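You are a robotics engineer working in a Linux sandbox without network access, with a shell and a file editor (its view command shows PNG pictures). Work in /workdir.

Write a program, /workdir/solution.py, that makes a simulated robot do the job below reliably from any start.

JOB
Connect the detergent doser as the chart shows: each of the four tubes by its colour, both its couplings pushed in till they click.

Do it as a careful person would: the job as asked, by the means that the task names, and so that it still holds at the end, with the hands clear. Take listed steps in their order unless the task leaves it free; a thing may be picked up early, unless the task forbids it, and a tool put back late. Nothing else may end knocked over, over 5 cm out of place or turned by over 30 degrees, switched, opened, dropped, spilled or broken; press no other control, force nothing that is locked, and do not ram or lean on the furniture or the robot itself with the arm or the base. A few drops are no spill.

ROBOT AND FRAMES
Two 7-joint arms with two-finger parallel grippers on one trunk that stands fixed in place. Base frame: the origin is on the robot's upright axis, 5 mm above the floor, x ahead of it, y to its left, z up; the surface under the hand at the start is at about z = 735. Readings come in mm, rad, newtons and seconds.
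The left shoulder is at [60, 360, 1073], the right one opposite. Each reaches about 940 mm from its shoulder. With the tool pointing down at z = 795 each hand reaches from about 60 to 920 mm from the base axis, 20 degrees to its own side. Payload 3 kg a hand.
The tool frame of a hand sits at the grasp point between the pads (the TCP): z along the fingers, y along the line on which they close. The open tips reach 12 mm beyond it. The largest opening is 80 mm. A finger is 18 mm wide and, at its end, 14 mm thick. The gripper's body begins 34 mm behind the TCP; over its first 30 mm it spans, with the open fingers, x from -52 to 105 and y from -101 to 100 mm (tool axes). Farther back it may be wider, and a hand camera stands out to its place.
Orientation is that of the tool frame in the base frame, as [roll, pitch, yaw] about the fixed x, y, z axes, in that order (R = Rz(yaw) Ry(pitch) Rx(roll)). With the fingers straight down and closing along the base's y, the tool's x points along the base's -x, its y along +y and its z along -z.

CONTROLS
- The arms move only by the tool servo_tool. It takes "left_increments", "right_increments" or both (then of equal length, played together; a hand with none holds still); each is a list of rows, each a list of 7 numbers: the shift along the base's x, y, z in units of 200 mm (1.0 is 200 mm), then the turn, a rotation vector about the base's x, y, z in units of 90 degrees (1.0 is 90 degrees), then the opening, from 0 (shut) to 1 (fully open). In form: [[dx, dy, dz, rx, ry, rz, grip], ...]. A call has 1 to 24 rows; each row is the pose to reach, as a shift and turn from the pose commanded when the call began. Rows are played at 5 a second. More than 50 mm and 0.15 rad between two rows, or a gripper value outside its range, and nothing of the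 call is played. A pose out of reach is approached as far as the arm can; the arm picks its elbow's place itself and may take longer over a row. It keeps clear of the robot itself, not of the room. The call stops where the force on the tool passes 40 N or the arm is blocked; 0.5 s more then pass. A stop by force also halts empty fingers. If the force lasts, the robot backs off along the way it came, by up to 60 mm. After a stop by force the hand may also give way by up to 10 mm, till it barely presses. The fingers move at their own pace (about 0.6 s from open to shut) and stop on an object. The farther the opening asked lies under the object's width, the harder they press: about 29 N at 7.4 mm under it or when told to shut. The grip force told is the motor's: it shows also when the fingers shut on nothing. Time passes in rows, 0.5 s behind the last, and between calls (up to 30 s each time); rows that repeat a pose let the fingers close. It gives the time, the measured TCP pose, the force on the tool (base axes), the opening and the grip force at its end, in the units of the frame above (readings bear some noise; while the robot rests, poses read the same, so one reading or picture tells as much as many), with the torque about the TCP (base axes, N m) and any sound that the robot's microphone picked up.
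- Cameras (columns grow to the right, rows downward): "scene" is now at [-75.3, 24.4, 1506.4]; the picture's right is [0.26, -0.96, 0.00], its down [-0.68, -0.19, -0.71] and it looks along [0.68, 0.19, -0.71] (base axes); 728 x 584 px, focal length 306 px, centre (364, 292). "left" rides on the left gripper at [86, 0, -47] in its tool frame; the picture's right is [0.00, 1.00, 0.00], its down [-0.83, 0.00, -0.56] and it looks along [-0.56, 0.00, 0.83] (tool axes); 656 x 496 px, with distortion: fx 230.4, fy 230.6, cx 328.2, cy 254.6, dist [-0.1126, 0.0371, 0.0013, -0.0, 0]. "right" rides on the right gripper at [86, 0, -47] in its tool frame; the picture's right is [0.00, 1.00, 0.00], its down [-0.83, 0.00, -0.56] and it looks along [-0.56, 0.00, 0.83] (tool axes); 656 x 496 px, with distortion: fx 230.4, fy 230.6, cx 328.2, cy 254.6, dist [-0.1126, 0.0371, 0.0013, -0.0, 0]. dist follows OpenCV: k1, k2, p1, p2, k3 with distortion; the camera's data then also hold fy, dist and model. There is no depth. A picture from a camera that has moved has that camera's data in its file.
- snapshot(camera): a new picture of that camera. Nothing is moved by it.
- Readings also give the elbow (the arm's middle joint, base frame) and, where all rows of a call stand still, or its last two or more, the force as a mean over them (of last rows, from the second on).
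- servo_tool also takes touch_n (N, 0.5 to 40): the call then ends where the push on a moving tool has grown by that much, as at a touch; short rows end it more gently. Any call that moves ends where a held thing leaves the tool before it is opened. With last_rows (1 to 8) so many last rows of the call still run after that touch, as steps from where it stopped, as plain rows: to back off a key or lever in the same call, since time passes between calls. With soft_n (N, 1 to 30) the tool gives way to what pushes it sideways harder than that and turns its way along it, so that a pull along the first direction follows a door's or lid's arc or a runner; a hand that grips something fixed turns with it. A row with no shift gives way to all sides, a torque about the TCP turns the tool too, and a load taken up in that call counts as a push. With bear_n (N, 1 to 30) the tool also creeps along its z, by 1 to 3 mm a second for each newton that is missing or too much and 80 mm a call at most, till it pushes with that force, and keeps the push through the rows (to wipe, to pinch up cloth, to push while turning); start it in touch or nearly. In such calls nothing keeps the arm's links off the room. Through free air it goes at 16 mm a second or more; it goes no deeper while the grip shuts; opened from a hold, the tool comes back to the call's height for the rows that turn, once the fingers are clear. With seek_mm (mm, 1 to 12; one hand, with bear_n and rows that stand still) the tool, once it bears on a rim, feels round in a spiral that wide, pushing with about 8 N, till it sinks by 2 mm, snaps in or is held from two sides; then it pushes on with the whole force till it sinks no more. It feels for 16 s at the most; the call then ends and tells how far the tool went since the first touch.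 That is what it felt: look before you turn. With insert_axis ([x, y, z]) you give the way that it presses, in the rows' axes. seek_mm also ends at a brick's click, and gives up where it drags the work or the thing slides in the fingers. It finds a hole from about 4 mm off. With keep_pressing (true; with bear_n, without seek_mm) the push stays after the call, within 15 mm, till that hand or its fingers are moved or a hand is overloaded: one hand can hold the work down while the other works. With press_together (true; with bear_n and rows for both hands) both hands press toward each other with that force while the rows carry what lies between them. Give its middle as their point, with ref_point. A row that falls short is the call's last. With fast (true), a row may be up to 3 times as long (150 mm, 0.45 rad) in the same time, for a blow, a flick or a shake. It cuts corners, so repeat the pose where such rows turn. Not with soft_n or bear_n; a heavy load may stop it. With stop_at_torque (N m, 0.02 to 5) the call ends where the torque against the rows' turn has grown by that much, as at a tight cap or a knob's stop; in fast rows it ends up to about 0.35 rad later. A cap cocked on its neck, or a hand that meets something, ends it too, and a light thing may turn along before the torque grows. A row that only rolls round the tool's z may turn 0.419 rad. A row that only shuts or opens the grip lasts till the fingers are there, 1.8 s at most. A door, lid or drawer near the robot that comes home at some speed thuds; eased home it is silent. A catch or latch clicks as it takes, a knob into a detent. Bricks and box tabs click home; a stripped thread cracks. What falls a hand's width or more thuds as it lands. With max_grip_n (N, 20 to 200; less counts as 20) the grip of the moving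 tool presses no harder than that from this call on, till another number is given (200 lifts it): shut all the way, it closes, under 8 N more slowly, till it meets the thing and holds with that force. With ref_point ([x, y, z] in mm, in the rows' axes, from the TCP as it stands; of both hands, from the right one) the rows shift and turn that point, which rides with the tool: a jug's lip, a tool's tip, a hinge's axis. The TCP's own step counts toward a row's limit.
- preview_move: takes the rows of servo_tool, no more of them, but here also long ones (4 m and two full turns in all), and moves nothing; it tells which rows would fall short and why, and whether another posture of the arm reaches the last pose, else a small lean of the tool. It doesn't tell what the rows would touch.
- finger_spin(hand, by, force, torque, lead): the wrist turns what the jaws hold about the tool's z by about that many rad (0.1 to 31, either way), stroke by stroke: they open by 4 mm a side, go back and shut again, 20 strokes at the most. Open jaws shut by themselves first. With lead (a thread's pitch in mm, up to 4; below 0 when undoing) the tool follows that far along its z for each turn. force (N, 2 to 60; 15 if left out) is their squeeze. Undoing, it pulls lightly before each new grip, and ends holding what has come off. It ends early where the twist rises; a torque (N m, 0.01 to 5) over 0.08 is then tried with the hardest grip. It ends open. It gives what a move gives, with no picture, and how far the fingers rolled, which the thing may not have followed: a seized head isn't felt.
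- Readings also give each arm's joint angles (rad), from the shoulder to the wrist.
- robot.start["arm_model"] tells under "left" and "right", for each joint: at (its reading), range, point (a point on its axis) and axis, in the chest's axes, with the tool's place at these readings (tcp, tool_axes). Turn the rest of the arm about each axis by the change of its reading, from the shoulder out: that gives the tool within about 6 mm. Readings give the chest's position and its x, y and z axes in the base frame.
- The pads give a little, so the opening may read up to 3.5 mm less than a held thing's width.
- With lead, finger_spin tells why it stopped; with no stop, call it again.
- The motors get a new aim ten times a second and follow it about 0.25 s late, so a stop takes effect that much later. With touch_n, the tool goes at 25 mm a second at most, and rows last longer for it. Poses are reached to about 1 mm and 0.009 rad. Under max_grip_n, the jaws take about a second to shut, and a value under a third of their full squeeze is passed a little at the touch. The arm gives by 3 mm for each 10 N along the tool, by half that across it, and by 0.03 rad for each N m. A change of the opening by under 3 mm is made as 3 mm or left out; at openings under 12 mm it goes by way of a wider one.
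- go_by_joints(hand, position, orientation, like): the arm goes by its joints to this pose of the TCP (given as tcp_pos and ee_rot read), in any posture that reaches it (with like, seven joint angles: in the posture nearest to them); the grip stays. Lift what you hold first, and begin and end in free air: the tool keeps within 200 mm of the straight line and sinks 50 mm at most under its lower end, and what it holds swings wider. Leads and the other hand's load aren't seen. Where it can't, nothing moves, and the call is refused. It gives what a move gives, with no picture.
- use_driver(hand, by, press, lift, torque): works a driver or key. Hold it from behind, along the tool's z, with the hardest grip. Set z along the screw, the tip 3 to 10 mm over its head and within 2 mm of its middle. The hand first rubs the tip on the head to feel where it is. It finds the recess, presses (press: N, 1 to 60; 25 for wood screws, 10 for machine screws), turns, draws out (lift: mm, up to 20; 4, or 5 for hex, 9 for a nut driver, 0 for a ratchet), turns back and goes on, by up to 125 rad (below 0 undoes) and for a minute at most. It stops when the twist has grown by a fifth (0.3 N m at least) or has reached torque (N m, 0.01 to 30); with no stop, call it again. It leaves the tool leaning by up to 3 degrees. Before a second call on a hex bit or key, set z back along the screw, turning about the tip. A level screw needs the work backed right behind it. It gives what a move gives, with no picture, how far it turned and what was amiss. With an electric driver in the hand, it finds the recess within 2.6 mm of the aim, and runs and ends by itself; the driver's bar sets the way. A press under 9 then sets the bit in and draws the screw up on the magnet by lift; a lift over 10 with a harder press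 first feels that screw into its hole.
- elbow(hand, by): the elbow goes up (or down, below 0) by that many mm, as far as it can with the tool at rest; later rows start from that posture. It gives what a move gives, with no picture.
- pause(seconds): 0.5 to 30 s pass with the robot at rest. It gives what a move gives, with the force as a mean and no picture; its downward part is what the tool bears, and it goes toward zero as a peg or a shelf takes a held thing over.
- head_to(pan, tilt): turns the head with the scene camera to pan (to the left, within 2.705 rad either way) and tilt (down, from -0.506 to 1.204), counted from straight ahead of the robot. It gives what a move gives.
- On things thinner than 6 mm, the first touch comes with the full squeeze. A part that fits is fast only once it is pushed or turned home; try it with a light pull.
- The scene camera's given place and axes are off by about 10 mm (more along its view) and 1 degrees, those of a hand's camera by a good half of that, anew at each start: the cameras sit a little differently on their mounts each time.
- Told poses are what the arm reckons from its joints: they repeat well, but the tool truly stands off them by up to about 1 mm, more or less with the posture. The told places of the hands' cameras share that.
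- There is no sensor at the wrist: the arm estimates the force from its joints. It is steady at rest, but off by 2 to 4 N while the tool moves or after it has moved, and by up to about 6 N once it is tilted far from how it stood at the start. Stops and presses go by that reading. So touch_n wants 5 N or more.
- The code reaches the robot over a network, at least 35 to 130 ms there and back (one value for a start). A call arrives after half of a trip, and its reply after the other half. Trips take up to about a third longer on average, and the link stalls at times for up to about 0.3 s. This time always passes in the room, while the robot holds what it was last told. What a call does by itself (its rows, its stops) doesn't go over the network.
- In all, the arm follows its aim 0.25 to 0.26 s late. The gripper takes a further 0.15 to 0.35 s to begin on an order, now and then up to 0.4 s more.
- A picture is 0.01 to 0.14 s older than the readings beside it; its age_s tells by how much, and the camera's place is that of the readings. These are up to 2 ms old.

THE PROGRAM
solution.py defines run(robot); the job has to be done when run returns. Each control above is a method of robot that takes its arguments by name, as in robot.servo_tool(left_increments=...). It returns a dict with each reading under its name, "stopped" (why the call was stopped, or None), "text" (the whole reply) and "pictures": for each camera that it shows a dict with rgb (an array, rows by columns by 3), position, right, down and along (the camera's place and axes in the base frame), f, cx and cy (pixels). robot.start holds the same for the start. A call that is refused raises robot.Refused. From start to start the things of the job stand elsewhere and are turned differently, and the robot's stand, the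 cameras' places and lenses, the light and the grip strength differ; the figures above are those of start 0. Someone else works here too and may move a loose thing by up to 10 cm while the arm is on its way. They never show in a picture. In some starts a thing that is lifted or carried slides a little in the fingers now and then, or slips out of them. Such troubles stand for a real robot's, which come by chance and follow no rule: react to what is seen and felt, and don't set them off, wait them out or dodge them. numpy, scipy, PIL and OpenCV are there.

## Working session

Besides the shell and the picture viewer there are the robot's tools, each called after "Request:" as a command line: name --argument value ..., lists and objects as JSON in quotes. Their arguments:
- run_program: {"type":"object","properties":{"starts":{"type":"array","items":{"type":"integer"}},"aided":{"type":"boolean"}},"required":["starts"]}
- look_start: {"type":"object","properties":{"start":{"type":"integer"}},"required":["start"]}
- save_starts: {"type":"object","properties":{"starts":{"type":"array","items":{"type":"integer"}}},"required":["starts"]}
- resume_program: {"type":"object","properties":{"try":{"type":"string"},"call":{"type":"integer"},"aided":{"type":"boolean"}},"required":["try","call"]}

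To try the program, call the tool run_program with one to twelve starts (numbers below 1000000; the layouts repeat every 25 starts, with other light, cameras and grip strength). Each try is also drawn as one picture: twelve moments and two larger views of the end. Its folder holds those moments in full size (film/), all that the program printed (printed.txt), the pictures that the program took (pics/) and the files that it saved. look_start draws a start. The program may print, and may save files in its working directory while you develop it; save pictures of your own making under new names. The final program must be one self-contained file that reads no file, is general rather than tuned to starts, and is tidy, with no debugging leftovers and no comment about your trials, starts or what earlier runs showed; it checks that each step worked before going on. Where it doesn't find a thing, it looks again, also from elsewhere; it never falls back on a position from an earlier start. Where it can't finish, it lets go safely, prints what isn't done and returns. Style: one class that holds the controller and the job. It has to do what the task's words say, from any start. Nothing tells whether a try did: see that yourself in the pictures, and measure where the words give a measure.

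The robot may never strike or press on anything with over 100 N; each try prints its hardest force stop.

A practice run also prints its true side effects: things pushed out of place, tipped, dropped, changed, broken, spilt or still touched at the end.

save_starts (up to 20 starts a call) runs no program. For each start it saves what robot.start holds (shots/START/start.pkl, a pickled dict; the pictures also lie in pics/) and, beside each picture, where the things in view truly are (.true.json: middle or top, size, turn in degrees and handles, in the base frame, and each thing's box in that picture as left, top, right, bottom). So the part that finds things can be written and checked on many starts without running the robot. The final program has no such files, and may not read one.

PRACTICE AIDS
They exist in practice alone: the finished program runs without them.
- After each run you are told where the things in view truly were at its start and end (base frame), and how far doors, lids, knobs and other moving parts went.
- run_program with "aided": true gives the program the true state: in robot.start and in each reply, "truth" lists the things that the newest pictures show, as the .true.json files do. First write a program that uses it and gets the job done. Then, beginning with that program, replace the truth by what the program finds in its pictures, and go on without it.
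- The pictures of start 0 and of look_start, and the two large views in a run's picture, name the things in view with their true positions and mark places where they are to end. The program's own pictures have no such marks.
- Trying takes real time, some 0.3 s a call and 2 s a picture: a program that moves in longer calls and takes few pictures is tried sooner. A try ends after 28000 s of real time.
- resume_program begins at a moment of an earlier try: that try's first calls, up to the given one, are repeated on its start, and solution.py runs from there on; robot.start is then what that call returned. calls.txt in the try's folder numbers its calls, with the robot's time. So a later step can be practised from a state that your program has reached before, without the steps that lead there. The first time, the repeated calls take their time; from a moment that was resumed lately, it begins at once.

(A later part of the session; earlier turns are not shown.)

Request:
run_program --starts '[25,26,27,28,29,30,31,32,33,34,35,36]'

```text
start 25: the program ran to its end; ended at 415 s after 218 calls; force stops 0; side effects: none; picture: runs/010_start25/film.png
truly, at the start (base frame, mm): green tube middle [486.0, 177.0, 757.0]; green coupling middle [468.0, 389.0, 761.0], turned -92.0 degrees; green coupling middle [504.0, -35.0, 761.0], turned -126.0 degrees; blue tube middle [528.0, 241.0, 757.0]; blue coupling middle [510.0, 453.0, 761.0], turned -104.0 degrees; blue coupling middle [546.0, 29.0, 761.0], turned -101.0 degrees; orange tube middle [580.0, 185.0, 757.0]; orange coupling middle [562.0, 397.0, 761.0], turned -91.0 degrees; orange coupling middle [598.0, -27.0, 761.0], turned -111.0 degrees; pink tube middle [622.0, 249.0, 757.0]; pink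 coupling middle [603.0, 461.0, 761.0], turned -104.0 degrees; pink coupling middle [640.0, 37.0, 761.0], turned -101.0 degrees; inlet block middle [760.0, 25.0, 792.0], turned -85.0 degrees; softener canister middle [714.0, 407.0, 824.0], turned -85.0 degrees; detergent canister middle [706.0, 507.0, 824.0], turned -85.0 degrees; dosing pump middle [728.0, 243.0, 807.0], turned -85.0 degrees
truly, at the end (base frame, mm): green tube middle [596.0, 149.0, 780.0]; green coupling middle [676.0, 266.0, 795.0], turned 18.0 degrees; green coupling middle [721.0, 50.0, 795.0], turned -86.0 degrees; blue tube middle [560.0, 399.0, 777.0]; blue coupling middle [657.0, 503.0, 795.0], turned 93.0 degrees; blue coupling middle [673.0, 306.0, 795.0], turned -110.0 degrees; orange tube middle [598.0, 74.0, 774.0]; orange coupling middle [685.0, 172.0, 795.0], turned -36.0 degrees; orange coupling middle [724.0, -6.0, 795.0], turned -131.0 degrees; pink tube middle [568.0, 301.0, 773.0]; pink coupling middle [664.0, 403.0, 795.0], turned 19.0 degrees; pink coupling middle [682.0, 212.0, 795.0], turned -165.0 degrees
blue [-158.  221.    8.] 91 [(0.77, 'left', 0)]
   back face [4. 0.] [ 4.  -0.2]
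DETERGENT left snap (22, 0, 0, 4.5, 16) [-0.5 -0.  -0. ]
orange [-110. -251.    8.] -90 [(1.0, 'left', 0)]
pink [ -63. -191.    8.] -90 []
pink [ -92. -187.    8.] -104 [(1.0, 'left', 0)]
   back face [-1.   1.2] [-1.  1.]
PUMP 2 IN left snap (28, 0, 0, 7.0, 18) [ 1.2 -0.6 -0.4]
pink [-52. 180.   8.] 16 [(0.79, 'left', 0)]
   back face [1.  0.2] [0. 0.]
SOFTENER left snap (22, 0, 0, 4.5, 17) [-0.7 -0.1  0.1]
blue [-191.  -53.    8.] -96 [(0.99, 'left', 0)]
   back face [2. 1.] [5. 0.]
PUMP 1 IN left snap (22, 0, 0, 4.5, 17) [ 0.1 -0.3 -0.6]
orange [-125. -101.    8.] 81 [(1.0, 'left', 0)]
   back face [-5.   1.5] [-2.   0.5]
PUMP 2 OUT left snap (28, 0, 0, 7.0, 15) [ 2.3 -0.5  0.2]
orange [-186. -391.   -1.] -92 [(1.0, 'left', 0)]
   back face [-6.  4.] [-2.   3.8]
RINSE left snap (22, 0, 0, 4.5, 16) [-1.2 -0.4 -0.5]
green [-204.  161.    8.] 92 [(0.94, 'left', 0)]
   back face [1.  0.2] [2. 0.]
PUMP 1 OUT left snap (22, 0, 0, 4.5, 15) [ 0.4 -0.5  0. ]
green [-203. -253.    8.] -75 [(1.0, 'left', 0)]
   back face [2.  0.5] [1. 1.]
WASH left snap (28, 0, 0, 7.0, 20) [ 1.  -0.2 -0.3]
All eight couplings clicked in as the chart shows.

start 26: the program ran to its end; ended at 481 s after 244 calls; force stops 0; side effects: none; picture: runs/010_start26/film.png
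truly, at the start (base frame, mm): green tube middle [572.0, 121.0, 746.0]; green coupling middle [578.0, 334.0, 750.0], turned -99.0 degrees; green coupling middle [566.0, -91.0, 750.0], turned -133.0 degrees; blue tube middle [621.0, 180.0, 746.0]; blue coupling middle [627.0, 393.0, 750.0], turned -111.0 degrees; blue coupling middle [615.0, -32.0, 750.0], turned -108.0 degrees; orange tube middle [666.0, 119.0, 746.0]; orange coupling middle [672.0, 331.0, 750.0], turned -97.0 degrees; orange coupling middle [660.0, -94.0, 750.0], turned -117.0 degrees; pink tube middle [715.0, 178.0, 746.0]; pink coupling middle [721.0, 390.0, 750.0], turned -111.0 degrees; pink coupling middle [709.0, -35.0, 750.0], turned -108.0 degrees; detergent canister middle [828.0, 425.0, 813.0], turned -92.0 degrees; softener canister middle [825.0, 325.0, 813.0], turned -92.0 degrees; inlet block middle [827.0, -61.0, 781.0], turned -92.0 degrees; dosing pump middle [820.0, 160.0, 797.0], turned -92.0 degrees
truly, at the end (base frame, mm): green tube middle [679.0, 81.0, 771.0]; green coupling middle [772.0, 188.0, 784.0], turned 67.0 degrees; green coupling middle [791.0, -32.0, 784.0], turned -92.0 degrees; blue tube middle [670.0, 334.0, 766.0]; blue coupling middle [777.0, 426.0, 784.0], turned 87.0 degrees; blue coupling middle [773.0, 228.0, 784.0], turned -154.0 degrees; orange tube middle [672.0, 6.0, 764.0]; orange coupling middle [769.0, 94.0, 784.0], turned 50.0 degrees; orange coupling middle [789.0, -87.0, 784.0], turned 107.0 degrees; pink tube middle [668.0, 225.0, 764.0]; pink coupling middle [776.0, 326.0, 784.0], turned -92.0 degrees; pink coupling middle [770.0, 134.0, 784.0], turned -117.0 degrees
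blue [-157.  221.    8.] 91 [(0.81, 'left', 0)]
   back face [ 4.  -0.5] [ 5.  -0.8]
DETERGENT left snap (22, 0, 0, 4.5, 22) [-0.2 -0.4  0.6]
orange [-112. -252.    8.] -89 [(1.0, 'right', 0)]
pink [ -64. -192.    8.] -90 []
pink [ -90. -188.    8.] -104 [(1.0, 'left', 0)]
   back face [-2.   1.5] [0. 1.]
PUMP 2 IN left snap (22, 0, 0, 4.5, 15) [ 0.4 -0.5 -0.6]
pink [-50. 180.   8.] 71 []
pink [-94. 200.   8.] 86 [(0.62, 'left', -16)]
   back face [3.  1.8] [5.  1.8]
SOFTENER left snap (22, 0, 0, 4.5, 19) [-1.2  0.1 -0.5]
blue [-195.  -50.    8.] -94 [(1.0, 'left', 0)]
   back face [0.  1.5] [ 6.  -1.5]
Setback: the blue coupling has shifted in the fingers
blue [-64.  62.   8.] -8 [(1.0, 'left', 0)]
   back face [-1.   2.5] [3.  2.2]
PUMP 1 IN left snap (28, 0, 0, 7.0, 20) [ 1.6 -0.1 -0.1]
orange [-126. -102.    8.] 82 [(1.0, 'left', 0)]
   back face [-2.   0.5] [ 3.  -0.5]
PUMP 2 OUT left snap (22, 0, 0, 4.5, 19) [-0.9 -0.5  0.9]
orange [-188. -393.   -1.] -93 [(1.0, 'right', 0)]
   back face [-7.   3.8] [0.  2.2]
RINSE right snap (28, 0, 0, 7.0, 19) [2.3 0.3 0.2]
green [-204.  160.    8.] 92 [(1.0, 'left', 0)]
   back face [0.  0.2] [2. 0.]
PUMP 1 OUT left snap (28, 0, 0, 7.0, 19) [ 1.6 -0.3  0.4]
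green [-205. -250.    8.] -74 [(0.93, 'left', 0)]
   back face [2.  0.8] [1.  0.8]
WASH left snap (22, 0, 0, 4.5, 18) [-0.1 -0.2 -0.4]
All eight couplings clicked in as the chart shows.

start 27: the program ran to its end; ended at 409 s after 216 calls; force stops 0; side effects: none; picture: runs/010_start27/film.png
truly, at the start (base frame, mm): green tube middle [517.0, 136.0, 751.0]; green coupling middle [492.0, 347.0, 755.0], turned -91.0 degrees; green coupling middle [540.0, -75.0, 755.0], turned -125.0 degrees; blue tube middle [556.0, 201.0, 751.0]; blue coupling middle [532.0, 412.0, 755.0], turned -103.0 degrees; blue coupling middle [580.0, -10.0, 755.0], turned -100.0 degrees; orange tube middle [610.0, 146.0, 751.0]; orange coupling middle [586.0, 357.0, 755.0], turned -89.0 degrees; orange coupling middle [634.0, -65.0, 755.0], turned -109.0 degrees; pink tube middle [650.0, 211.0, 751.0]; pink coupling middle [626.0, 422.0, 755.0], turned -103.0 degrees; pink coupling middle [674.0, 0.0, 755.0], turned -100.0 degrees; softener canister middle [738.0, 372.0, 818.0], turned -84.0 degrees; detergent canister middle [727.0, 472.0, 818.0], turned -84.0 degrees
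truly, at the end (base frame, mm): green tube middle [627.0, 110.0, 775.0]; green coupling middle [704.0, 229.0, 789.0], turned 0.0 degrees; green coupling middle [754.0, 14.0, 790.0], turned -81.0 degrees; blue tube middle [584.0, 360.0, 771.0]; blue coupling middle [678.0, 466.0, 789.0], turned 95.0 degrees; blue coupling middle [700.0, 269.0, 789.0], turned -156.0 degrees; orange tube middle [631.0, 35.0, 769.0]; orange coupling middle [715.0, 136.0, 789.0], turned -14.0 degrees; orange coupling middle [760.0, -41.0, 789.0], turned -99.0 degrees; pink tube middle [595.0, 261.0, 768.0]; pink coupling middle [688.0, 366.0, 789.0], turned -8.0 degrees; pink coupling middle [710.0, 176.0, 789.0], turned -159.0 degrees
blue [-157.  221.    8.] 91 [(0.77, 'left', 0)]
   back face [4. 0.] [4.  0.2]
DETERGENT left snap (28, 0, 0, 7.0, 17) [ 1.7  0.7 -0. ]
orange [-111. -251.    8.] -90 [(1.0, 'right', 0)]
pink [ -63. -191.    8.] -90 []
pink [ -93. -188.    8.] -105 [(1.0, 'left', 0)]
   back face [-2.   0.8] [1.  0.5]
PUMP 2 IN left snap (22, 0, 0, 4.5, 16) [-0.1  0.6  0.1]
pink [-49. 183.   8.] 17 [(0.87, 'left', 0)]
   back face [2.  0.5] [1.  0.5]
SOFTENER left snap (22, 0, 0, 4.5, 12) [ 0.3  0.2 -0.2]
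blue [-194.  -50.    8.] -94 [(0.91, 'left', 0)]
   back face [0.  1.8] [3.  0.5]
PUMP 1 IN left snap (28, 0, 0, 7.0, 17) [ 2.4  0.7 -0.8]
orange [-125. -102.    8.] 81 [(1.0, 'left', 0)]
   back face [-2.   1.2] [2.  0.2]
PUMP 2 OUT left snap (22, 0, 0, 4.5, 17) [-0.  -0.2 -0.1]
orange [-189. -392.   -1.] -92 [(1.0, 'left', 0)]
   back face [-1.  3.] [-1.   2.8]
RINSE left snap (22, 0, 0, 4.5, 18) [-1.4 -0.4  0.1]
green [-205.  161.    8.] 96 [(1.0, 'left', 0)]
   back face [3.  0.2] [4. 0.]
PUMP 1 OUT left snap (22, 0, 0, 4.5, 17) [-0.2 -0.2 -0.2]
green [-205. -249.    8.] -73 [(1.0, 'left', 0)]
   back face [ 5.  -0.2] [3.  0.2]
WASH left snap (22, 0, 0, 4.5, 17) [-0.9 -0.2 -0.2]
All eight couplings clicked in as the chart shows.

start 28: the program ran to its end; ended at 491 s after 253 calls; force stops 0; side effects: none; picture: runs/010_start28/film.png
truly, at the start (base frame, mm): green tube middle [585.0, 87.0, 748.0]; green coupling middle [583.0, 299.0, 753.0], turned -97.0 degrees; green coupling middle [586.0, -126.0, 753.0], turned -131.0 degrees; blue tube middle [631.0, 147.0, 748.0]; blue coupling middle [630.0, 359.0, 753.0], turned -109.0 degrees; blue coupling middle [633.0, -66.0, 753.0], turned -106.0 degrees; orange tube middle [679.0, 87.0, 748.0]; orange coupling middle [677.0, 300.0, 753.0], turned -95.0 degrees; orange coupling middle [680.0, -125.0, 753.0], turned -115.0 degrees; pink tube middle [725.0, 147.0, 748.0]; pink coupling middle [724.0, 360.0, 753.0], turned -109.0 degrees; pink coupling middle [727.0, -65.0, 753.0], turned -106.0 degrees; inlet block middle [845.0, -87.0, 784.0], turned -90.0 degrees; detergent canister middle [830.0, 398.0, 816.0], turned -90.0 degrees; softener canister middle [830.0, 298.0, 816.0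], turned -90.0 degrees; dosing pump middle [831.0, 133.0, 799.0], turned -90.0 degrees
truly, at the end (base frame, mm): green tube middle [692.0, 51.0, 774.0]; green coupling middle [782.0, 160.0, 787.0], turned 43.0 degrees; green coupling middle [807.0, -59.0, 787.0], turned -90.0 degrees; blue tube middle [676.0, 303.0, 766.0]; blue coupling middle [780.0, 398.0, 787.0], turned 88.0 degrees; blue coupling middle [781.0, 200.0, 787.0], turned -116.0 degrees; orange tube middle [688.0, -26.0, 766.0]; orange coupling middle [781.0, 66.0, 787.0], turned -9.0 degrees; orange coupling middle [809.0, -115.0, 787.0], turned 140.0 degrees; pink tube middle [679.0, 194.0, 766.0]; pink coupling middle [781.0, 298.0, 787.0], turned 56.0 degrees; pink coupling middle [781.0, 106.0, 787.0], turned -132.0 degrees
blue [-157.  221.    8.] 90 [(0.82, 'left', 0)]
   back face [5.  0.8] [2.  0.5]
DETERGENT left snap (28, 0, 0, 7.0, 18) [ 1.8  0.4 -0.3]
orange [-111. -251.    8.] -90 [(1.0, 'right', 0)]
pink [ -63. -191.    8.] -89 []
pink [ -92. -188.    8.] -105 [(0.97, 'left', 0)]
   back face [1. 0.] [ 3.  -0.5]
PUMP 2 IN left snap (22, 0, 0, 4.5, 18) [ 0.  -0.2  1.1]
pink [-60. 180.   8.] 72 []
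pink [-109.  191.    8.] 97 [(0.87, 'left', -8)]
   back face [11.   2.8] [0.  1.5]
Setback: the pink coupling has shifted in the fingers
pink [-65. 166.   8.] 13 [(0.99, 'left', 0)]
   back face None [1.  1.8]
SOFTENER left snap (28, 0, 0, 7.0, 16) [ 2.2 -0.1 -0.3]
blue [-190.  -53.    8.] -97 [(1.0, 'left', 0)]
   back face [3.  0.5] [5. 0.]
PUMP 1 IN left snap (22, 0, 0, 4.5, 14) [ 0.4 -0.2 -0.4]
orange [-124. -102.    8.] 82 [(1.0, 'left', 0)]
   back face [0. 1.] [2.  0.8]
PUMP 2 OUT left snap (22, 0, 0, 4.5, 17) [ 0.3 -0.7 -0.4]
orange [-187. -394.   -1.] -92 [(1.0, 'right', 0)]
   back face [-2.   3.2] [0.  2.8]
RINSE right snap (22, 0, 0, 4.5, 18) [-0.3  0.4 -0.1]
green [-204.  160.    8.] 93 [(1.0, 'left', 0)]
   back face [5.  0.8] [5. 1.]
PUMP 1 OUT left snap (28, 0, 0, 7.0, 19) [ 1.6 -0.3 -0.7]
green [-204. -250.    8.] -73 [(1.0, 'right', 0)]
   back face [ 4.  -0.2] [3. 0.]
WASH right snap (22, 0, 0, 4.5, 19) [-0.1  0.2  0.2]
All eight couplings clicked in as the chart shows.

start 29: the program ran to its end; ended at 496 s after 254 calls; force stops 0; side effects: none; picture: runs/010_start29/film.png
truly, at the start (base frame, mm): green tube middle [507.0, 183.0, 756.0]; green coupling middle [499.0, 395.0, 760.0], turned -95.0 degrees; green coupling middle [514.0, -30.0, 760.0], turned -129.0 degrees; blue tube middle [551.0, 244.0, 756.0]; blue coupling middle [543.0, 457.0, 760.0], turned -107.0 degrees; blue coupling middle [559.0, 32.0, 760.0], turned -104.0 degrees; orange tube middle [601.0, 186.0, 756.0]; orange coupling middle [593.0, 399.0, 760.0], turned -93.0 degrees; orange coupling middle [608.0, -26.0, 760.0], turned -113.0 degrees; pink tube middle [645.0, 248.0, 756.0]; pink coupling middle [637.0, 460.0, 760.0], turned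 -107.0 degrees; pink coupling middle [653.0, 36.0, 760.0], turned -104.0 degrees; inlet block middle [772.0, 17.0, 791.0], turned -88.0 degrees; softener canister middle [746.0, 402.0, 823.0], turned -88.0 degrees; detergent canister middle [742.0, 502.0, 823.0], turned -88.0 degrees; dosing pump middle [752.0, 237.0, 807.0], turned -88.0 degrees
truly, at the end (base frame, mm): green tube middle [616.0, 150.0, 780.0]; green coupling middle [702.0, 262.0, 794.0], turned 13.0 degrees; green coupling middle [735.0, 44.0, 794.0], turned -89.0 degrees; blue tube middle [591.0, 401.0, 775.0]; blue coupling middle [692.0, 500.0, 794.0], turned 90.0 degrees; blue coupling middle [700.0, 302.0, 794.0], turned -109.0 degrees; orange tube middle [614.0, 74.0, 773.0]; orange coupling middle [705.0, 168.0, 794.0], turned 32.0 degrees; orange coupling middle [736.0, -12.0, 794.0], turned 179.0 degrees; pink tube middle [599.0, 287.0, 774.0]; pink coupling middle [696.0, 400.0, 794.0], turned -88.0 degrees; pink coupling middle [704.0, 208.0, 794.0], turned -111.0 degrees
blue [-157.  221.    8.] 91 [(0.8, 'left', 0)]
   back face [4. 0.] [4. 0.]
DETERGENT left snap (22, 0, 0, 4.5, 15) [-0.  -0.4 -0. ]
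orange [-111. -251.    8.] -90 [(1.0, 'left', 0)]
Setback: stopped in row 18 (left hand): the held thing left the tool; the commanded pose is now the measured one
orange [-138. -369.   -1.] -93 [(1.0, 'left', 0)]
pink [ -64. -191.    8.] -90 []
pink [ -92. -187.    8.] -104 [(1.0, 'left', 0)]
   back face [-1.   0.8] [ 2.  -0.2]
PUMP 2 IN left snap (28, 3, 1, 6.4, 16) [ 1.2 -0.3  0.1]
pink [-57. 181.   8.] 84 []
pink [-106.  191.    8.] 104 [(0.56, 'left', -16)]
   back face [3.  0.2] [1.  0.5]
SOFTENER left snap (22, 0, 0, 4.5, 17) [-0.3 -0.1 -0.7]
blue [-190.  -55.    8.] -96 [(1.0, 'left', 0)]
   back face [4.  0.8] [5.  0.5]
PUMP 1 IN left snap (22, 0, 0, 4.5, 17) [-0.1 -0.2 -1. ]
orange [-125.  -99.    8.] 81 [(1.0, 'left', 0)]
   back face [-2.   0.8] [3. 0.]
PUMP 2 OUT left snap (28, 0, 0, 7.0, 20) [ 1.  -0.4 -0. ]
orange [-186. -392.   -1.] -92 [(1.0, 'left', 0)]
   back face [-2.   2.8] [1.  2.5]
RINSE left snap (22, 0, 0, 4.5, 16) [-0.9 -0.5  0.1]
green [-204.  160.    8.] 91 [(1.0, 'left', 0)]
   back face [2.  0.2] [3.  0.2]
PUMP 1 OUT left snap (28, 0, 0, 6.5, 18) [ 1.3 -0.5 -0.1]
green [-203. -250.    8.] -73 [(1.0, 'left', 0)]
   back face [3.  0.2] [ 4.  -7.5]
Setback: the green coupling has shifted in the fingers
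green [ -61. -193.    8.] -14 [(1.0, 'left', 0)]
   back face [2. 1.] [1.  0.5]
WASH left snap (28, 0, 0, 7.0, 17) [ 2.1 -0.2 -0.3]
All eight couplings clicked in as the chart shows.

start 30: the program ran to its end; ended at 586 s after 308 calls; force stops 0; side effects: none; picture: runs/010_start30/film.png
truly, at the start (base frame, mm): green tube middle [506.0, 135.0, 751.0]; green coupling middle [484.0, 347.0, 756.0], turned -91.0 degrees; green coupling middle [528.0, -76.0, 756.0], turned -125.0 degrees; blue tube middle [547.0, 200.0, 751.0]; blue coupling middle [525.0, 411.0, 756.0], turned -103.0 degrees; blue coupling middle [568.0, -12.0, 756.0], turned -100.0 degrees; orange tube middle [600.0, 145.0, 751.0]; orange coupling middle [577.0, 356.0, 756.0], turned -90.0 degrees; orange coupling middle [621.0, -66.0, 756.0], turned -109.0 degrees; pink tube middle [640.0, 209.0, 751.0]; pink coupling middle [618.0, 421.0, 756.0], turned -103.0 degrees; pink coupling middle [662.0, -2.0, 756.0], turned -100.0 degrees; softener canister middle [730.0, 370.0, 819.0], turned -84.0 degrees; detergent canister middle [720.0, 469.0, 819.0], turned -84.0 degrees
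truly, at the end (base frame, mm): green tube middle [617.0, 109.0, 776.0]; green coupling middle [694.0, 227.0, 789.0], turned 5.0 degrees; green coupling middle [743.0, 12.0, 790.0], turned -84.0 degrees; blue tube middle [576.0, 359.0, 770.0]; blue coupling middle [670.0, 464.0, 789.0], turned 94.0 degrees; blue coupling middle [691.0, 267.0, 790.0], turned -111.0 degrees; orange tube middle [619.0, 33.0, 769.0]; orange coupling middle [704.0, 134.0, 789.0], turned -12.0 degrees; orange coupling middle [748.0, -44.0, 790.0], turned -147.0 degrees; pink tube middle [590.0, 246.0, 770.0]; pink coupling middle [681.0, 364.0, 789.0], turned -84.0 degrees; pink coupling middle [700.0, 173.0, 789.0], turned -128.0 degrees
blue [-157.  221.    8.] 91 [(0.78, 'left', 0)]
   back face [7.  0.8] None
Setback: the blue coupling has shifted in the fingers
blue [-57. 261.   8.] 11 [(0.6, 'left', 16)]
Setback: something is in the fingers' way
blue [-57. 261.   8.] 11 [(0.68, 'left', 8)]
Setback: something is in the fingers' way
blue [-58. 261.   8.] 11 [(0.58, 'left', 16)]
Setback: stopped in row 10 (left hand): the force on the tool changed by as much as was asked; the commanded pose now lies on the row's line, as far along as the tool got
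blue [-57. 262.   8.] 12 [(0.62, 'left', 16)]
Setback: something is in the fingers' way
blue [-56. 263.   8.] 12 [(0.62, 'left', 16)]
Setback: something is in the fingers' way
blue [-57. 262.   8.] 13 [(0.62, 'left', 16)]
Setback: stopped in row 10 (left hand): the force on the tool changed by as much as was asked; the commanded pose now lies on the row's line, as far along as the tool got
blue [-56. 264.   8.] 13 [(0.62, 'left', 16)]
   back face [5.  0.2] [4.  0.8]
DETERGENT left snap (22, 0, 0, 4.5, 18) [-0.1 -0.3 -0.3]
orange [-111. -251.    8.] -89 [(1.0, 'right', 0)]
pink [ -64. -191.    8.] -90 []
pink [ -92. -188.    8.] -105 [(1.0, 'left', 0)]
   back face [0.  0.5] [2. 0.]
PUMP 2 IN left snap (22, 0, 0, 4.5, 20) [-0.6  0.1  0.1]
pink [-62. 181.   8.] 72 []
pink [-107.  191.    8.] 95 [(0.68, 'left', -8)]
   back face [3. 2.] [0.  2.2]
SOFTENER left snap (28, 3, 1, 5.8, 19) [ 1.1 -0.  -0.8]
blue [-186.  -55.    8.] -94 [(0.97, 'left', 0)]
   back face [0.  0.8] [5. 0.]
PUMP 1 IN left snap (28, 0, 0, 7.0, 20) [ 2.2 -0.1 -0.1]
orange [-125. -102.    8.] 82 [(1.0, 'left', 0)]
   back face [0.  0.5] [2.  0.2]
PUMP 2 OUT left snap (22, 0, 0, 4.5, 19) [-0.9 -0.1 -0.2]
orange [-185. -392.   -1.] -92 [(1.0, 'left', 0)]
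   back face [-2.  3.] [0.  2.8]
RINSE left snap (22, 0, 0, 4.5, 18) [-0.6 -0.3  0.3]
green [-208.  161.    8.] 91 [(1.0, 'left', 0)]
   back face [3.  0.2] [5. 0.]
PUMP 1 OUT left snap (22, 0, 0, 4.5, 18) [-0.3  0.1 -0.1]
green [-202. -251.    8.] -74 [(1.0, 'left', 0)]
   back face [3.  0.2] [4. 0.]
WASH left snap (22, 0, 0, 4.5, 18) [ 0.6 -0.2  0.2]
All eight couplings clicked in as the chart shows.

start 31: the program ran to its end; ended at 415 s after 219 calls; force stops 0; side effects: none; picture: runs/010_start31/film.png
truly, at the start (base frame, mm): green tube middle [500.0, 125.0, 760.0]; green coupling middle [471.0, 336.0, 765.0], turned -89.0 degrees; green coupling middle [528.0, -85.0, 765.0], turned -124.0 degrees; blue tube middle [538.0, 191.0, 760.0]; blue coupling middle [510.0, 402.0, 765.0], turned -102.0 degrees; blue coupling middle [567.0, -20.0, 765.0], turned -98.0 degrees; orange tube middle [593.0, 138.0, 760.0]; orange coupling middle [564.0, 348.0, 765.0], turned -88.0 degrees; orange coupling middle [621.0, -73.0, 765.0], turned -108.0 degrees; pink tube middle [631.0, 204.0, 760.0]; pink coupling middle [603.0, 414.0, 765.0], turned -102.0 degrees; pink coupling middle [660.0, -7.0, 765.0], turned -98.0 degrees; softener canister middle [716.0, 366.0, 828.0], turned -82.0 degrees; detergent canister middle [703.0, 465.0, 828.0], turned -82.0 degrees; dosing pump middle [738.0, 203.0, 811.0], turned -82.0 degrees; doser work board middle [725.0, 216.0, 777.0], turned -82.0 degrees
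truly, at the end (base frame, mm): green tube middle [612.0, 102.0, 784.0]; green coupling middle [686.0, 223.0, 799.0], turned 25.0 degrees; green coupling middle [740.0, 9.0, 799.0], turned -81.0 degrees; blue tube middle [561.0, 350.0, 780.0]; blue coupling middle [653.0, 459.0, 799.0], turned 96.0 degrees; blue coupling middle [680.0, 262.0, 799.0], turned -119.0 degrees; orange tube middle [617.0, 27.0, 778.0]; orange coupling middle [699.0, 130.0, 799.0], turned 24.0 degrees; orange coupling middle [748.0, -46.0, 799.0], turned -96.0 degrees; pink tube middle [576.0, 253.0, 777.0]; pink coupling middle [667.0, 360.0, 799.0], turned 4.0 degrees; pink coupling middle [693.0, 169.0, 799.0], turned 144.0 degrees
blue [-157.  221.    8.] 91 [(0.75, 'left', 0)]
   back face [6.  0.5] [7.  0.8]
DETERGENT left snap (22, 0, 0, 4.5, 18) [-0.3 -0.2 -0.1]
orange [-110. -251.    8.] -90 [(1.0, 'right', 0)]
pink [ -63. -191.    8.] -90 []
pink [ -91. -187.    8.] -105 [(1.0, 'left', 0)]
   back face [1.  0.5] [2.  0.2]
PUMP 2 IN left snap (22, 0, 0, 4.5, 15) [ 0.6 -0.1 -0. ]
pink [-52. 180.   8.] 16 [(0.86, 'left', 0)]
   back face [4.  0.5] [3.  0.5]
SOFTENER left snap (22, 0, 0, 4.5, 18) [-0.3 -0.2 -0.1]
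blue [-191.  -53.    8.] -96 [(0.95, 'left', 0)]
   back face [3.  0.8] [ 7.  -0.2]
PUMP 1 IN left snap (22, 0, 0, 4.5, 18) [-0.9 -0.1 -0.9]
orange [-124. -101.    8.] 81 [(1.0, 'left', 0)]
   back face [-2.   0.8] [ 1.  -0.2]
PUMP 2 OUT left snap (28, 0, 0, 7.0, 19) [ 1.3 -0.2 -0. ]
orange [-187. -391.   -1.] -92 [(1.0, 'left', 0)]
   back face [-1.   2.5] [0.  2.2]
RINSE left snap (28, 0, 0, 7.0, 21) [ 1.  -0.6  0.3]
green [-204.  161.    8.] 91 [(1.0, 'left', 0)]
   back face [1.  0.5] [2.  0.2]
PUMP 1 OUT left snap (28, 0, 0, 7.0, 18) [ 1.9 -0.3 -0.1]
green [-202. -253.    8.] -74 [(1.0, 'left', 0)]
   back face [2.  0.2] [2.  0.2]
WASH left snap (28, 0, 0, 7.0, 18) [ 1.6 -0.4  0.2]
All eight couplings clicked in as the chart shows.

start 32: the program ran to its end; ended at 498 s after 250 calls; force stops 1, the hardest at 40 N; side effects: none; picture: runs/010_start32/film.png
truly, at the start (base frame, mm): green tube middle [471.0, 93.0, 746.0]; green coupling middle [432.0, 302.0, 750.0], turned -87.0 degrees; green coupling middle [509.0, -116.0, 750.0], turned -121.0 degrees; blue tube middle [506.0, 160.0, 746.0]; blue coupling middle [468.0, 369.0, 750.0], turned -99.0 degrees; blue coupling middle [544.0, -49.0, 750.0], turned -96.0 degrees; orange tube middle [563.0, 110.0, 746.0]; orange coupling middle [525.0, 319.0, 750.0], turned -85.0 degrees; orange coupling middle [601.0, -99.0, 750.0], turned -105.0 degrees; pink tube middle [599.0, 177.0, 746.0]; pink coupling middle [560.0, 386.0, 750.0], turned -99.0 degrees; pink coupling middle [637.0, -32.0, 750.0], turned -96.0 degrees; softener canister middle [676.0, 344.0, 813.0], turned -80.0 degrees; detergent canister middle [658.0, 442.0, 813.0], turned -80.0 degrees; inlet block middle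 [757.0, -33.0, 781.0], turned -80.0 degrees; dosing pump middle [705.0, 181.0, 797.0], turned -80.0 degrees
truly, at the end (base frame, mm): green tube middle [582.0, 75.0, 770.0]; green coupling middle [651.0, 199.0, 784.0], turned -119.0 degrees; green coupling middle [715.0, -12.0, 784.0], turned -81.0 degrees; blue tube middle [523.0, 321.0, 765.0]; blue coupling middle [608.0, 433.0, 784.0], turned 98.0 degrees; blue coupling middle [645.0, 239.0, 784.0], turned -88.0 degrees; orange tube middle [592.0, 0.0, 763.0]; orange coupling middle [669.0, 107.0, 784.0], turned 29.0 degrees; orange coupling middle [725.0, -67.0, 784.0], turned -134.0 degrees; pink tube middle [542.0, 219.0, 763.0]; pink coupling middle [627.0, 335.0, 784.0], turned -53.0 degrees; pink coupling middle [662.0, 146.0, 784.0], turned -119.0 degrees
blue [-158.  221.    8.] 90 [(0.72, 'left', 0)]
   back face [ 5.  -0.5] [ 4. -1.]
DETERGENT left snap (22, 0, 0, 4.5, 26) [-1.5 -0.8  0.6]
orange [-110. -251.    8.] -90 [(1.0, 'right', 0)]
pink [ -63. -192.    8.] -90 []
pink [ -92. -187.    8.] -105 [(1.0, 'left', 0)]
   back face [1. 1.] [2.  0.8]
PUMP 2 IN left snap (28, 0, 0, 7.0, 20) [ 0.5 -1.  -0.2]
pink [-51. 180.   8.] 70 []
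pink [-97. 200.   8.] 88 [(0.54, 'left', -16)]
   back face [11.   4.8] [2.  3.8]
Setback: the pink coupling has shifted in the fingers
pink [-60. 172.   8.] 12 [(0.81, 'left', 0)]
   back face [4.  0.2] [1.  0.2]
SOFTENER left snap (22, 0, 0, 4.5, 17) [-0.4 -0.3  0. ]
blue [-195.  -49.    8.] -94 [(0.88, 'left', 0)]
   back face [5.  0.5] [6.  0.5]
PUMP 1 IN left snap (22, 0, 0, 4.5, 18) [-0.4 -0.9 -0.9]
orange [-125. -101.    8.] 82 [(0.99, 'left', 0)]
   back face [-1.   0.2] [1. 0.]
PUMP 2 OUT left snap (28, 0, 0, 7.0, 21) [ 1.  -1.1  0.2]
orange [-187. -392.   -1.] -92 [(1.0, 'left', 0)]
   back face [-6.   2.8] [-1.   3.5]
RINSE left snap (28, 0, 0, 6.7, 20) [ 0.9 -1.2 -0.8]
green [-205.  161.    8.] 92 [(1.0, 'left', 0)]
   back face [ 4.  -0.2] [ 4.  -0.5]
PUMP 1 OUT left snap (22, 0, 0, 4.5, 17) [-0.1 -0.8  1.4]
green [-203. -250.    8.] -74 [(1.0, 'left', 0)]
   back face [3.  0.8] [2.  0.8]
WASH left snap (22, 0, 0, 4.5, 17) [ 0.1 -0.4 -0.4]
All eight couplings clicked in as the chart shows.

start 33: the program ran to its end; ended at 454 s after 241 calls; force stops 0; side effects: none; picture: runs/010_start33/film.png
truly, at the start (base frame, mm): green tube middle [491.0, 55.0, 754.0]; green coupling middle [483.0, 268.0, 758.0], turned -95.0 degrees; green coupling middle [499.0, -157.0, 758.0], turned -129.0 degrees; blue tube middle [536.0, 117.0, 754.0]; blue coupling middle [528.0, 330.0, 758.0], turned -107.0 degrees; blue coupling middle [544.0, -95.0, 758.0], turned -104.0 degrees; orange tube middle [585.0, 59.0, 754.0]; orange coupling middle [577.0, 271.0, 758.0], turned -93.0 degrees; orange coupling middle [593.0, -153.0, 758.0], turned -113.0 degrees; pink tube middle [630.0, 121.0, 754.0]; pink coupling middle [622.0, 333.0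, 758.0], turned -107.0 degrees; pink coupling middle [638.0, -92.0, 758.0], turned -104.0 degrees; softener canister middle [730.0, 275.0, 821.0], turned -88.0 degrees; detergent canister middle [726.0, 374.0, 821.0], turned -88.0 degrees; dosing pump middle [736.0, 110.0, 805.0], turned -88.0 degrees; doser work board middle [724.0, 124.0, 771.0], turned -88.0 degrees
truly, at the end (base frame, mm): green tube middle [599.0, 23.0, 778.0]; green coupling middle [686.0, 135.0, 792.0], turned -14.0 degrees; green coupling middle [718.0, -83.0, 792.0], turned -86.0 degrees; blue tube middle [575.0, 274.0, 773.0]; blue coupling middle [677.0, 372.0, 792.0], turned 90.0 degrees; blue coupling middle [683.0, 175.0, 792.0], turned -133.0 degrees; orange tube middle [598.0, -54.0, 771.0]; orange coupling middle [689.0, 41.0, 792.0], turned 26.0 degrees; orange coupling middle [721.0, -139.0, 792.0], turned -107.0 degrees; pink tube middle [582.0, 160.0, 772.0]; pink coupling middle [680.0, 273.0, 792.0], turned -88.0 degrees; pink coupling middle [688.0, 81.0, 792.0], turned -113.0 degrees
blue [-157.  221.    8.] 90 [(0.78, 'left', 0)]
   back face [5. 0.] [ 5.  -0.2]
DETERGENT left snap (22, 0, 0, 4.5, 18) [-0.1 -0.3 -0.2]
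orange [-109. -251.    8.] -90 [(1.0, 'right', 0)]
pink [ -61. -192.    8.] -90 []
pink [ -91. -189.    8.] -104 [(1.0, 'left', 0)]
   back face [0.  0.5] [1.  0.5]
PUMP 2 IN left snap (28, 0, 0, 7.0, 18) [ 0.9 -0.2 -0. ]
pink [-59. 179.   8.] 72 []
pink [-105.  190.    8.] 96 [(0.63, 'left', -8)]
   back face [ 3.  -0.2] [0.  0.5]
SOFTENER left snap (22, 0, 0, 4.5, 17) [-0.7  0.3 -0.5]
blue [-187.  -53.    8.] -96 [(0.97, 'left', 0)]
   back face [3.  0.8] [6.  0.5]
PUMP 1 IN left snap (22, 0, 0, 4.5, 14) [ 0.1 -0.4 -0.3]
orange [-124. -103.    8.] 82 [(1.0, 'left', 0)]
Setback: stopped in row 7 (left hand): the held thing left the tool; the commanded pose is now the measured one
orange [-124. -105.    8.] 82 [(1.0, 'left', 0)]
   back face [-1.   0.5] [0.  0.5]
PUMP 2 OUT left snap (22, 0, 0, 4.5, 16) [-0.  -0.7 -0.1]
orange [-184. -393.   -1.] -92 [(0.91, 'left', 0)]
   back face [-3.   2.8] [1.  2.5]
RINSE left snap (22, 0, 0, 4.5, 14) [ 0.5 -0.7  0.3]
green [-204.  160.    8.] 92 [(1.0, 'left', 0)]
   back face [ 4.  -0.2] [ 4.  -0.2]
PUMP 1 OUT left snap (22, 0, 0, 4.5, 13) [ 0.2 -0.5  0.1]
green [-202. -250.    8.] -72 [(1.0, 'left', 0)]
   back face [4.  0.2] [3.  0.5]
WASH left snap (22, 0, 0, 4.5, 15) [ 0.1 -0.2  0.1]
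All eight couplings clicked in as the chart shows.

start 34: the program ran to its end; ended at 417 s after 220 calls; force stops 0; side effects: none; picture: runs/010_start34/film.png
truly, at the start (base frame, mm): green tube middle [560.0, 196.0, 749.0]; green coupling middle [543.0, 408.0, 753.0], turned -90.0 degrees; green coupling middle [578.0, -16.0, 753.0], turned -113.0 degrees; blue tube middle [602.0, 259.0, 749.0]; blue coupling middle [585.0, 471.0, 753.0], turned -102.0 degrees; blue coupling middle [619.0, 48.0, 753.0], turned -100.0 degrees; orange tube middle [654.0, 203.0, 749.0]; orange coupling middle [637.0, 415.0, 753.0], turned -90.0 degrees; orange coupling middle [671.0, -8.0, 753.0], turned -106.0 degrees; pink tube middle [696.0, 267.0, 749.0]; pink coupling middle [679.0, 479.0, 753.0], turned -102.0 degrees; pink coupling middle [713.0, 55.0, 753.0], turned -100.0 degrees; inlet block middle [833.0, 42.0, 784.0], turned -85.0 degrees
truly, at the end (base frame, mm): green tube middle [671.0, 166.0, 773.0]; green coupling middle [751.0, 283.0, 787.0], turned 141.0 degrees; green coupling middle [795.0, 67.0, 787.0], turned -84.0 degrees; blue tube middle [635.0, 417.0, 769.0]; blue coupling middle [731.0, 521.0, 787.0], turned 93.0 degrees; blue coupling middle [749.0, 323.0, 787.0], turned -109.0 degrees; orange tube middle [672.0, 91.0, 766.0]; orange coupling middle [759.0, 190.0, 787.0], turned 1.0 degrees; orange coupling middle [798.0, 11.0, 787.0], turned -153.0 degrees; pink tube middle [642.0, 319.0, 766.0]; pink coupling middle [739.0, 421.0, 787.0], turned 9.0 degrees; pink coupling middle [756.0, 230.0, 787.0], turned -173.0 degrees
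blue [-157.  221.    8.] 90 [(0.82, 'left', 0)]
   back face [4.  0.5] [3.  0.5]
DETERGENT left snap (22, 0, 0, 4.5, 18) [ 0.3  0.6 -0.1]
orange [-111. -251.    8.] -90 [(0.87, 'right', 0)]
pink [ -64. -191.    8.] -90 []
pink [ -92. -187.    8.] -104 [(1.0, 'left', 0)]
   back face [1. 0.] [ 3.  -0.2]
PUMP 2 IN left snap (22, 0, 0, 4.5, 19) [-0.3  0.5  0.2]
pink [-51. 180.   8.] 17 [(0.91, 'left', 0)]
   back face [3.  0.5] [ 3.  -0.5]
SOFTENER left snap (28, 6, 3, 8.1, 22) [1.8 0.4 2.4]
blue [-193.  -53.    8.] -96 [(1.0, 'left', 0)]
   back face [3.  0.8] [6.  0.5]
PUMP 1 IN left snap (28, 0, 0, 7.0, 22) [ 1.1  0.5 -0.7]
orange [-124. -101.    8.] 82 [(1.0, 'left', 0)]
   back face [-1.   0.2] [2. 0.]
PUMP 2 OUT left snap (22, 0, 0, 4.5, 19) [-0.6  0.2 -0.3]
orange [-187. -393.   -1.] -92 [(1.0, 'left', 0)]
   back face [-4.   2.5] [0.  0.8]
RINSE left snap (22, 0, 0, 4.5, 22) [-1.1  0.2 -1.7]
green [-205.  161.    8.] 92 [(1.0, 'left', 0)]
   back face [3.  0.2] [ 5.  -0.2]
PUMP 1 OUT left snap (28, 3, 1, 4.6, 18) [-0.2  0.1  0.1]
green [-204. -253.    8.] -76 [(1.0, 'left', 0)]
   back face [2. 0.] [1. 0.]
WASH left snap (28, 0, 0, 7.0, 22) [ 1.4  0.1 -0.2]
All eight couplings clicked in as the chart shows.

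start 35: the program ran to its end; ended at 444 s after 225 calls; force stops 0; side effects: none; picture: runs/010_start35/film.png
truly, at the start (base frame, mm): green tube middle [588.0, 151.0, 759.0]; green coupling middle [580.0, 363.0, 763.0], turned -95.0 degrees; green coupling middle [595.0, -61.0, 763.0], turned -129.0 degrees; blue tube middle [632.0, 213.0, 759.0]; blue coupling middle [625.0, 425.0, 763.0], turned -107.0 degrees; blue coupling middle [640.0, 0.0, 763.0], turned -104.0 degrees; orange tube middle [682.0, 154.0, 759.0]; orange coupling middle [674.0, 367.0, 763.0], turned -93.0 degrees; orange coupling middle [689.0, -58.0, 763.0], turned -113.0 degrees; pink tube middle [726.0, 216.0, 759.0]; pink coupling middle [719.0, 428.0, 763.0], turned -107.0 degrees; pink coupling middle [734.0, 4.0, 763.0], turned -104.0 degrees; inlet block middle [853.0, -15.0, 794.0], turned -88.0 degrees; dosing pump middle [833.0, 205.0, 810.0], turned -88.0 degrees; softener canister middle [827.0, 370.0, 826.0], turned -88.0 degrees
truly, at the end (base frame, mm): green tube middle [696.0, 117.0, 783.0]; green coupling middle [782.0, 230.0, 797.0], turned -12.0 degrees; green coupling middle [815.0, 12.0, 797.0], turned -90.0 degrees; blue tube middle [671.0, 369.0, 779.0]; blue coupling middle [773.0, 468.0, 797.0], turned 90.0 degrees; blue coupling middle [780.0, 270.0, 797.0], turned -111.0 degrees; orange tube middle [695.0, 42.0, 776.0]; orange coupling middle [786.0, 136.0, 797.0], turned 21.0 degrees; orange coupling middle [817.0, -44.0, 797.0], turned 132.0 degrees; pink tube middle [676.0, 270.0, 776.0]; pink coupling middle [777.0, 368.0, 797.0], turned -17.0 degrees; pink coupling middle [785.0, 176.0, 797.0], turned -162.0 degrees
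blue [-157.  221.    8.] 91 [(0.83, 'left', 0)]
   back face [ 5.  -0.5] [ 6.  -0.5]
DETERGENT left snap (22, 0, 0, 4.5, 18) [-0.3 -0.1  0.8]
orange [-110. -251.    8.] -90 [(0.96, 'right', 0)]
pink [ -64. -191.    8.] -90 []
pink [ -94. -188.    8.] -104 [(1.0, 'left', 0)]
   back face [0.  0.8] [0. 0.]
PUMP 2 IN left snap (28, 0, 0, 7.0, 23) [1.2 0.1 0.1]
pink [-51. 180.   8.] 17 [(0.93, 'left', 0)]
   back face [ 1.  -0.2] [1. 0.]
SOFTENER left snap (22, 0, 0, 4.5, 13) [ 0.7  0.2 -0.2]
blue [-193.  -52.    8.] -96 [(1.0, 'left', 0)]
   back face [4.  0.8] [3.  0.5]
PUMP 1 IN left snap (22, 0, 0, 4.5, 18) [ 0.3  0.1 -0.5]
orange [-125. -100.    8.] 81 [(1.0, 'left', 0)]
   back face [-2.  1.] [ 3.  -0.2]
PUMP 2 OUT left snap (22, 0, 0, 4.5, 20) [-0.6 -0.2 -0. ]
orange [-186. -393.   -1.] -92 [(1.0, 'right', 0)]
   back face [-5.   4.2] [-1.   3.5]
RINSE right snap (28, 0, 0, 7.0, 14) [ 2.3  0.1 -0.4]
green [-204.  161.    8.] 91 [(1.0, 'left', 0)]
   back face [ 3.  -0.2] [3. 0.]
PUMP 1 OUT left snap (22, 0, 0, 4.5, 16) [ 0.8  0.3 -0.1]
green [-204. -249.    8.] -73 [(1.0, 'right', 0)]
   back face [2. 1.] [1.  0.8]
WASH right snap (28, 0, 0, 7.0, 17) [ 2.4  0.1 -0.5]
All eight couplings clicked in as the chart shows.

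start 36: the program ran to its end; ended at 413 s after 217 calls; force stops 0; side effects: none; picture: runs/010_start36/film.png
truly, at the start (base frame, mm): green tube middle [546.0, 29.0, 751.0]; green coupling middle [573.0, 240.0, 756.0], turned -104.0 degrees; green coupling middle [520.0, -181.0, 756.0], turned -138.0 degrees; blue tube middle [600.0, 83.0, 751.0]; blue coupling middle [627.0, 294.0, 756.0], turned -116.0 degrees; blue coupling middle [574.0, -128.0, 756.0], turned -113.0 degrees; orange tube middle [640.0, 18.0, 751.0]; orange coupling middle [666.0, 229.0, 756.0], turned -103.0 degrees; orange coupling middle [613.0, -193.0, 756.0], turned -123.0 degrees; pink tube middle [694.0, 71.0, 751.0]; pink coupling middle [720.0, 282.0, 756.0], turned -116.0 degrees; pink coupling middle [667.0, -139.0, 756.0], turned -113.0 degrees; inlet block middle [782.0, -177.0, 787.0], turned -97.0 degrees; softener canister middle [817.0, 207.0, 819.0], turned -97.0 degrees; detergent canister middle [830.0, 306.0, 819.0], turned -97.0 degrees; tube chart middle [942.0, -61.0, 880.0], turned -97.0 degrees
truly, at the end (base frame, mm): green tube middle [648.0, -21.0, 775.0]; green coupling middle [750.0, 76.0, 790.0], turned -36.0 degrees; green coupling middle [748.0, -144.0, 790.0], turned -97.0 degrees; blue tube middle [664.0, 232.0, 771.0]; blue coupling middle [781.0, 312.0, 789.0], turned 82.0 degrees; blue coupling middle [755.0, 116.0, 789.0], turned -134.0 degrees; orange tube middle [634.0, -96.0, 769.0]; orange coupling middle [739.0, -17.0, 789.0], turned 0.0 degrees; orange coupling middle [742.0, -200.0, 790.0], turned 113.0 degrees; pink tube middle [652.0, 133.0, 768.0]; pink coupling middle [768.0, 213.0, 789.0], turned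 1.0 degrees; pink coupling middle [743.0, 23.0, 789.0], turned 167.0 degrees
blue [-158.  220.    8.] 91 [(0.8, 'left', 0)]
   back face [12.   1.8] [4. 0.]
DETERGENT left snap (22, 0, 0, 4.5, 13) [ 0.6  0.3 -0. ]
orange [-111. -251.    8.] -90 [(1.0, 'right', 0)]
pink [ -63. -191.    8.] -90 []
pink [ -92. -188.    8.] -105 [(1.0, 'left', 0)]
   back face [2.  0.2] [3.  0.5]
PUMP 2 IN left snap (22, 0, 0, 4.5, 17) [-0.9  0.2 -0.1]
pink [-50. 183.   8.] 18 [(0.99, 'left', 0)]
   back face None [3. 1.]
SOFTENER left snap (22, 0, 0, 4.5, 13) [ 0.1  0.5 -0.2]
blue [-193.  -51.    8.] -96 [(1.0, 'left', 0)]
   back face [3.  1.5] [5.  1.2]
PUMP 1 IN left snap (22, 0, 0, 4.5, 15) [-0.2  0.2 -1.2]
orange [-126. -101.    8.] 82 [(1.0, 'left', 0)]
   back face [0.  0.5] [2.  0.5]
PUMP 2 OUT left snap (22, 0, 0, 4.5, 14) [ 0.4 -0.  -0. ]
orange [-186. -392.   -1.] -92 [(1.0, 'right', 0)]
   back face [-1.   2.8] [2.  2.5]
RINSE right snap (28, 0, 0, 7.0, 19) [1.4 0.8 0. ]
green [-204.  160.    8.] 92 [(1.0, 'right', 0)]
   back face [2.  0.2] [3.  0.2]
PUMP 1 OUT right snap (22, 0, 0, 4.5, 16) [-0.1  0.4  0.1]
green [-203. -253.    8.] -75 [(1.0, 'right', 0)]
   back face [0.  0.5] [2. 0.]
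WASH right snap (28, 0, 0, 7.0, 17) [1.1 0.9 0.2]
All eight couplings clicked in as the chart shows.
```

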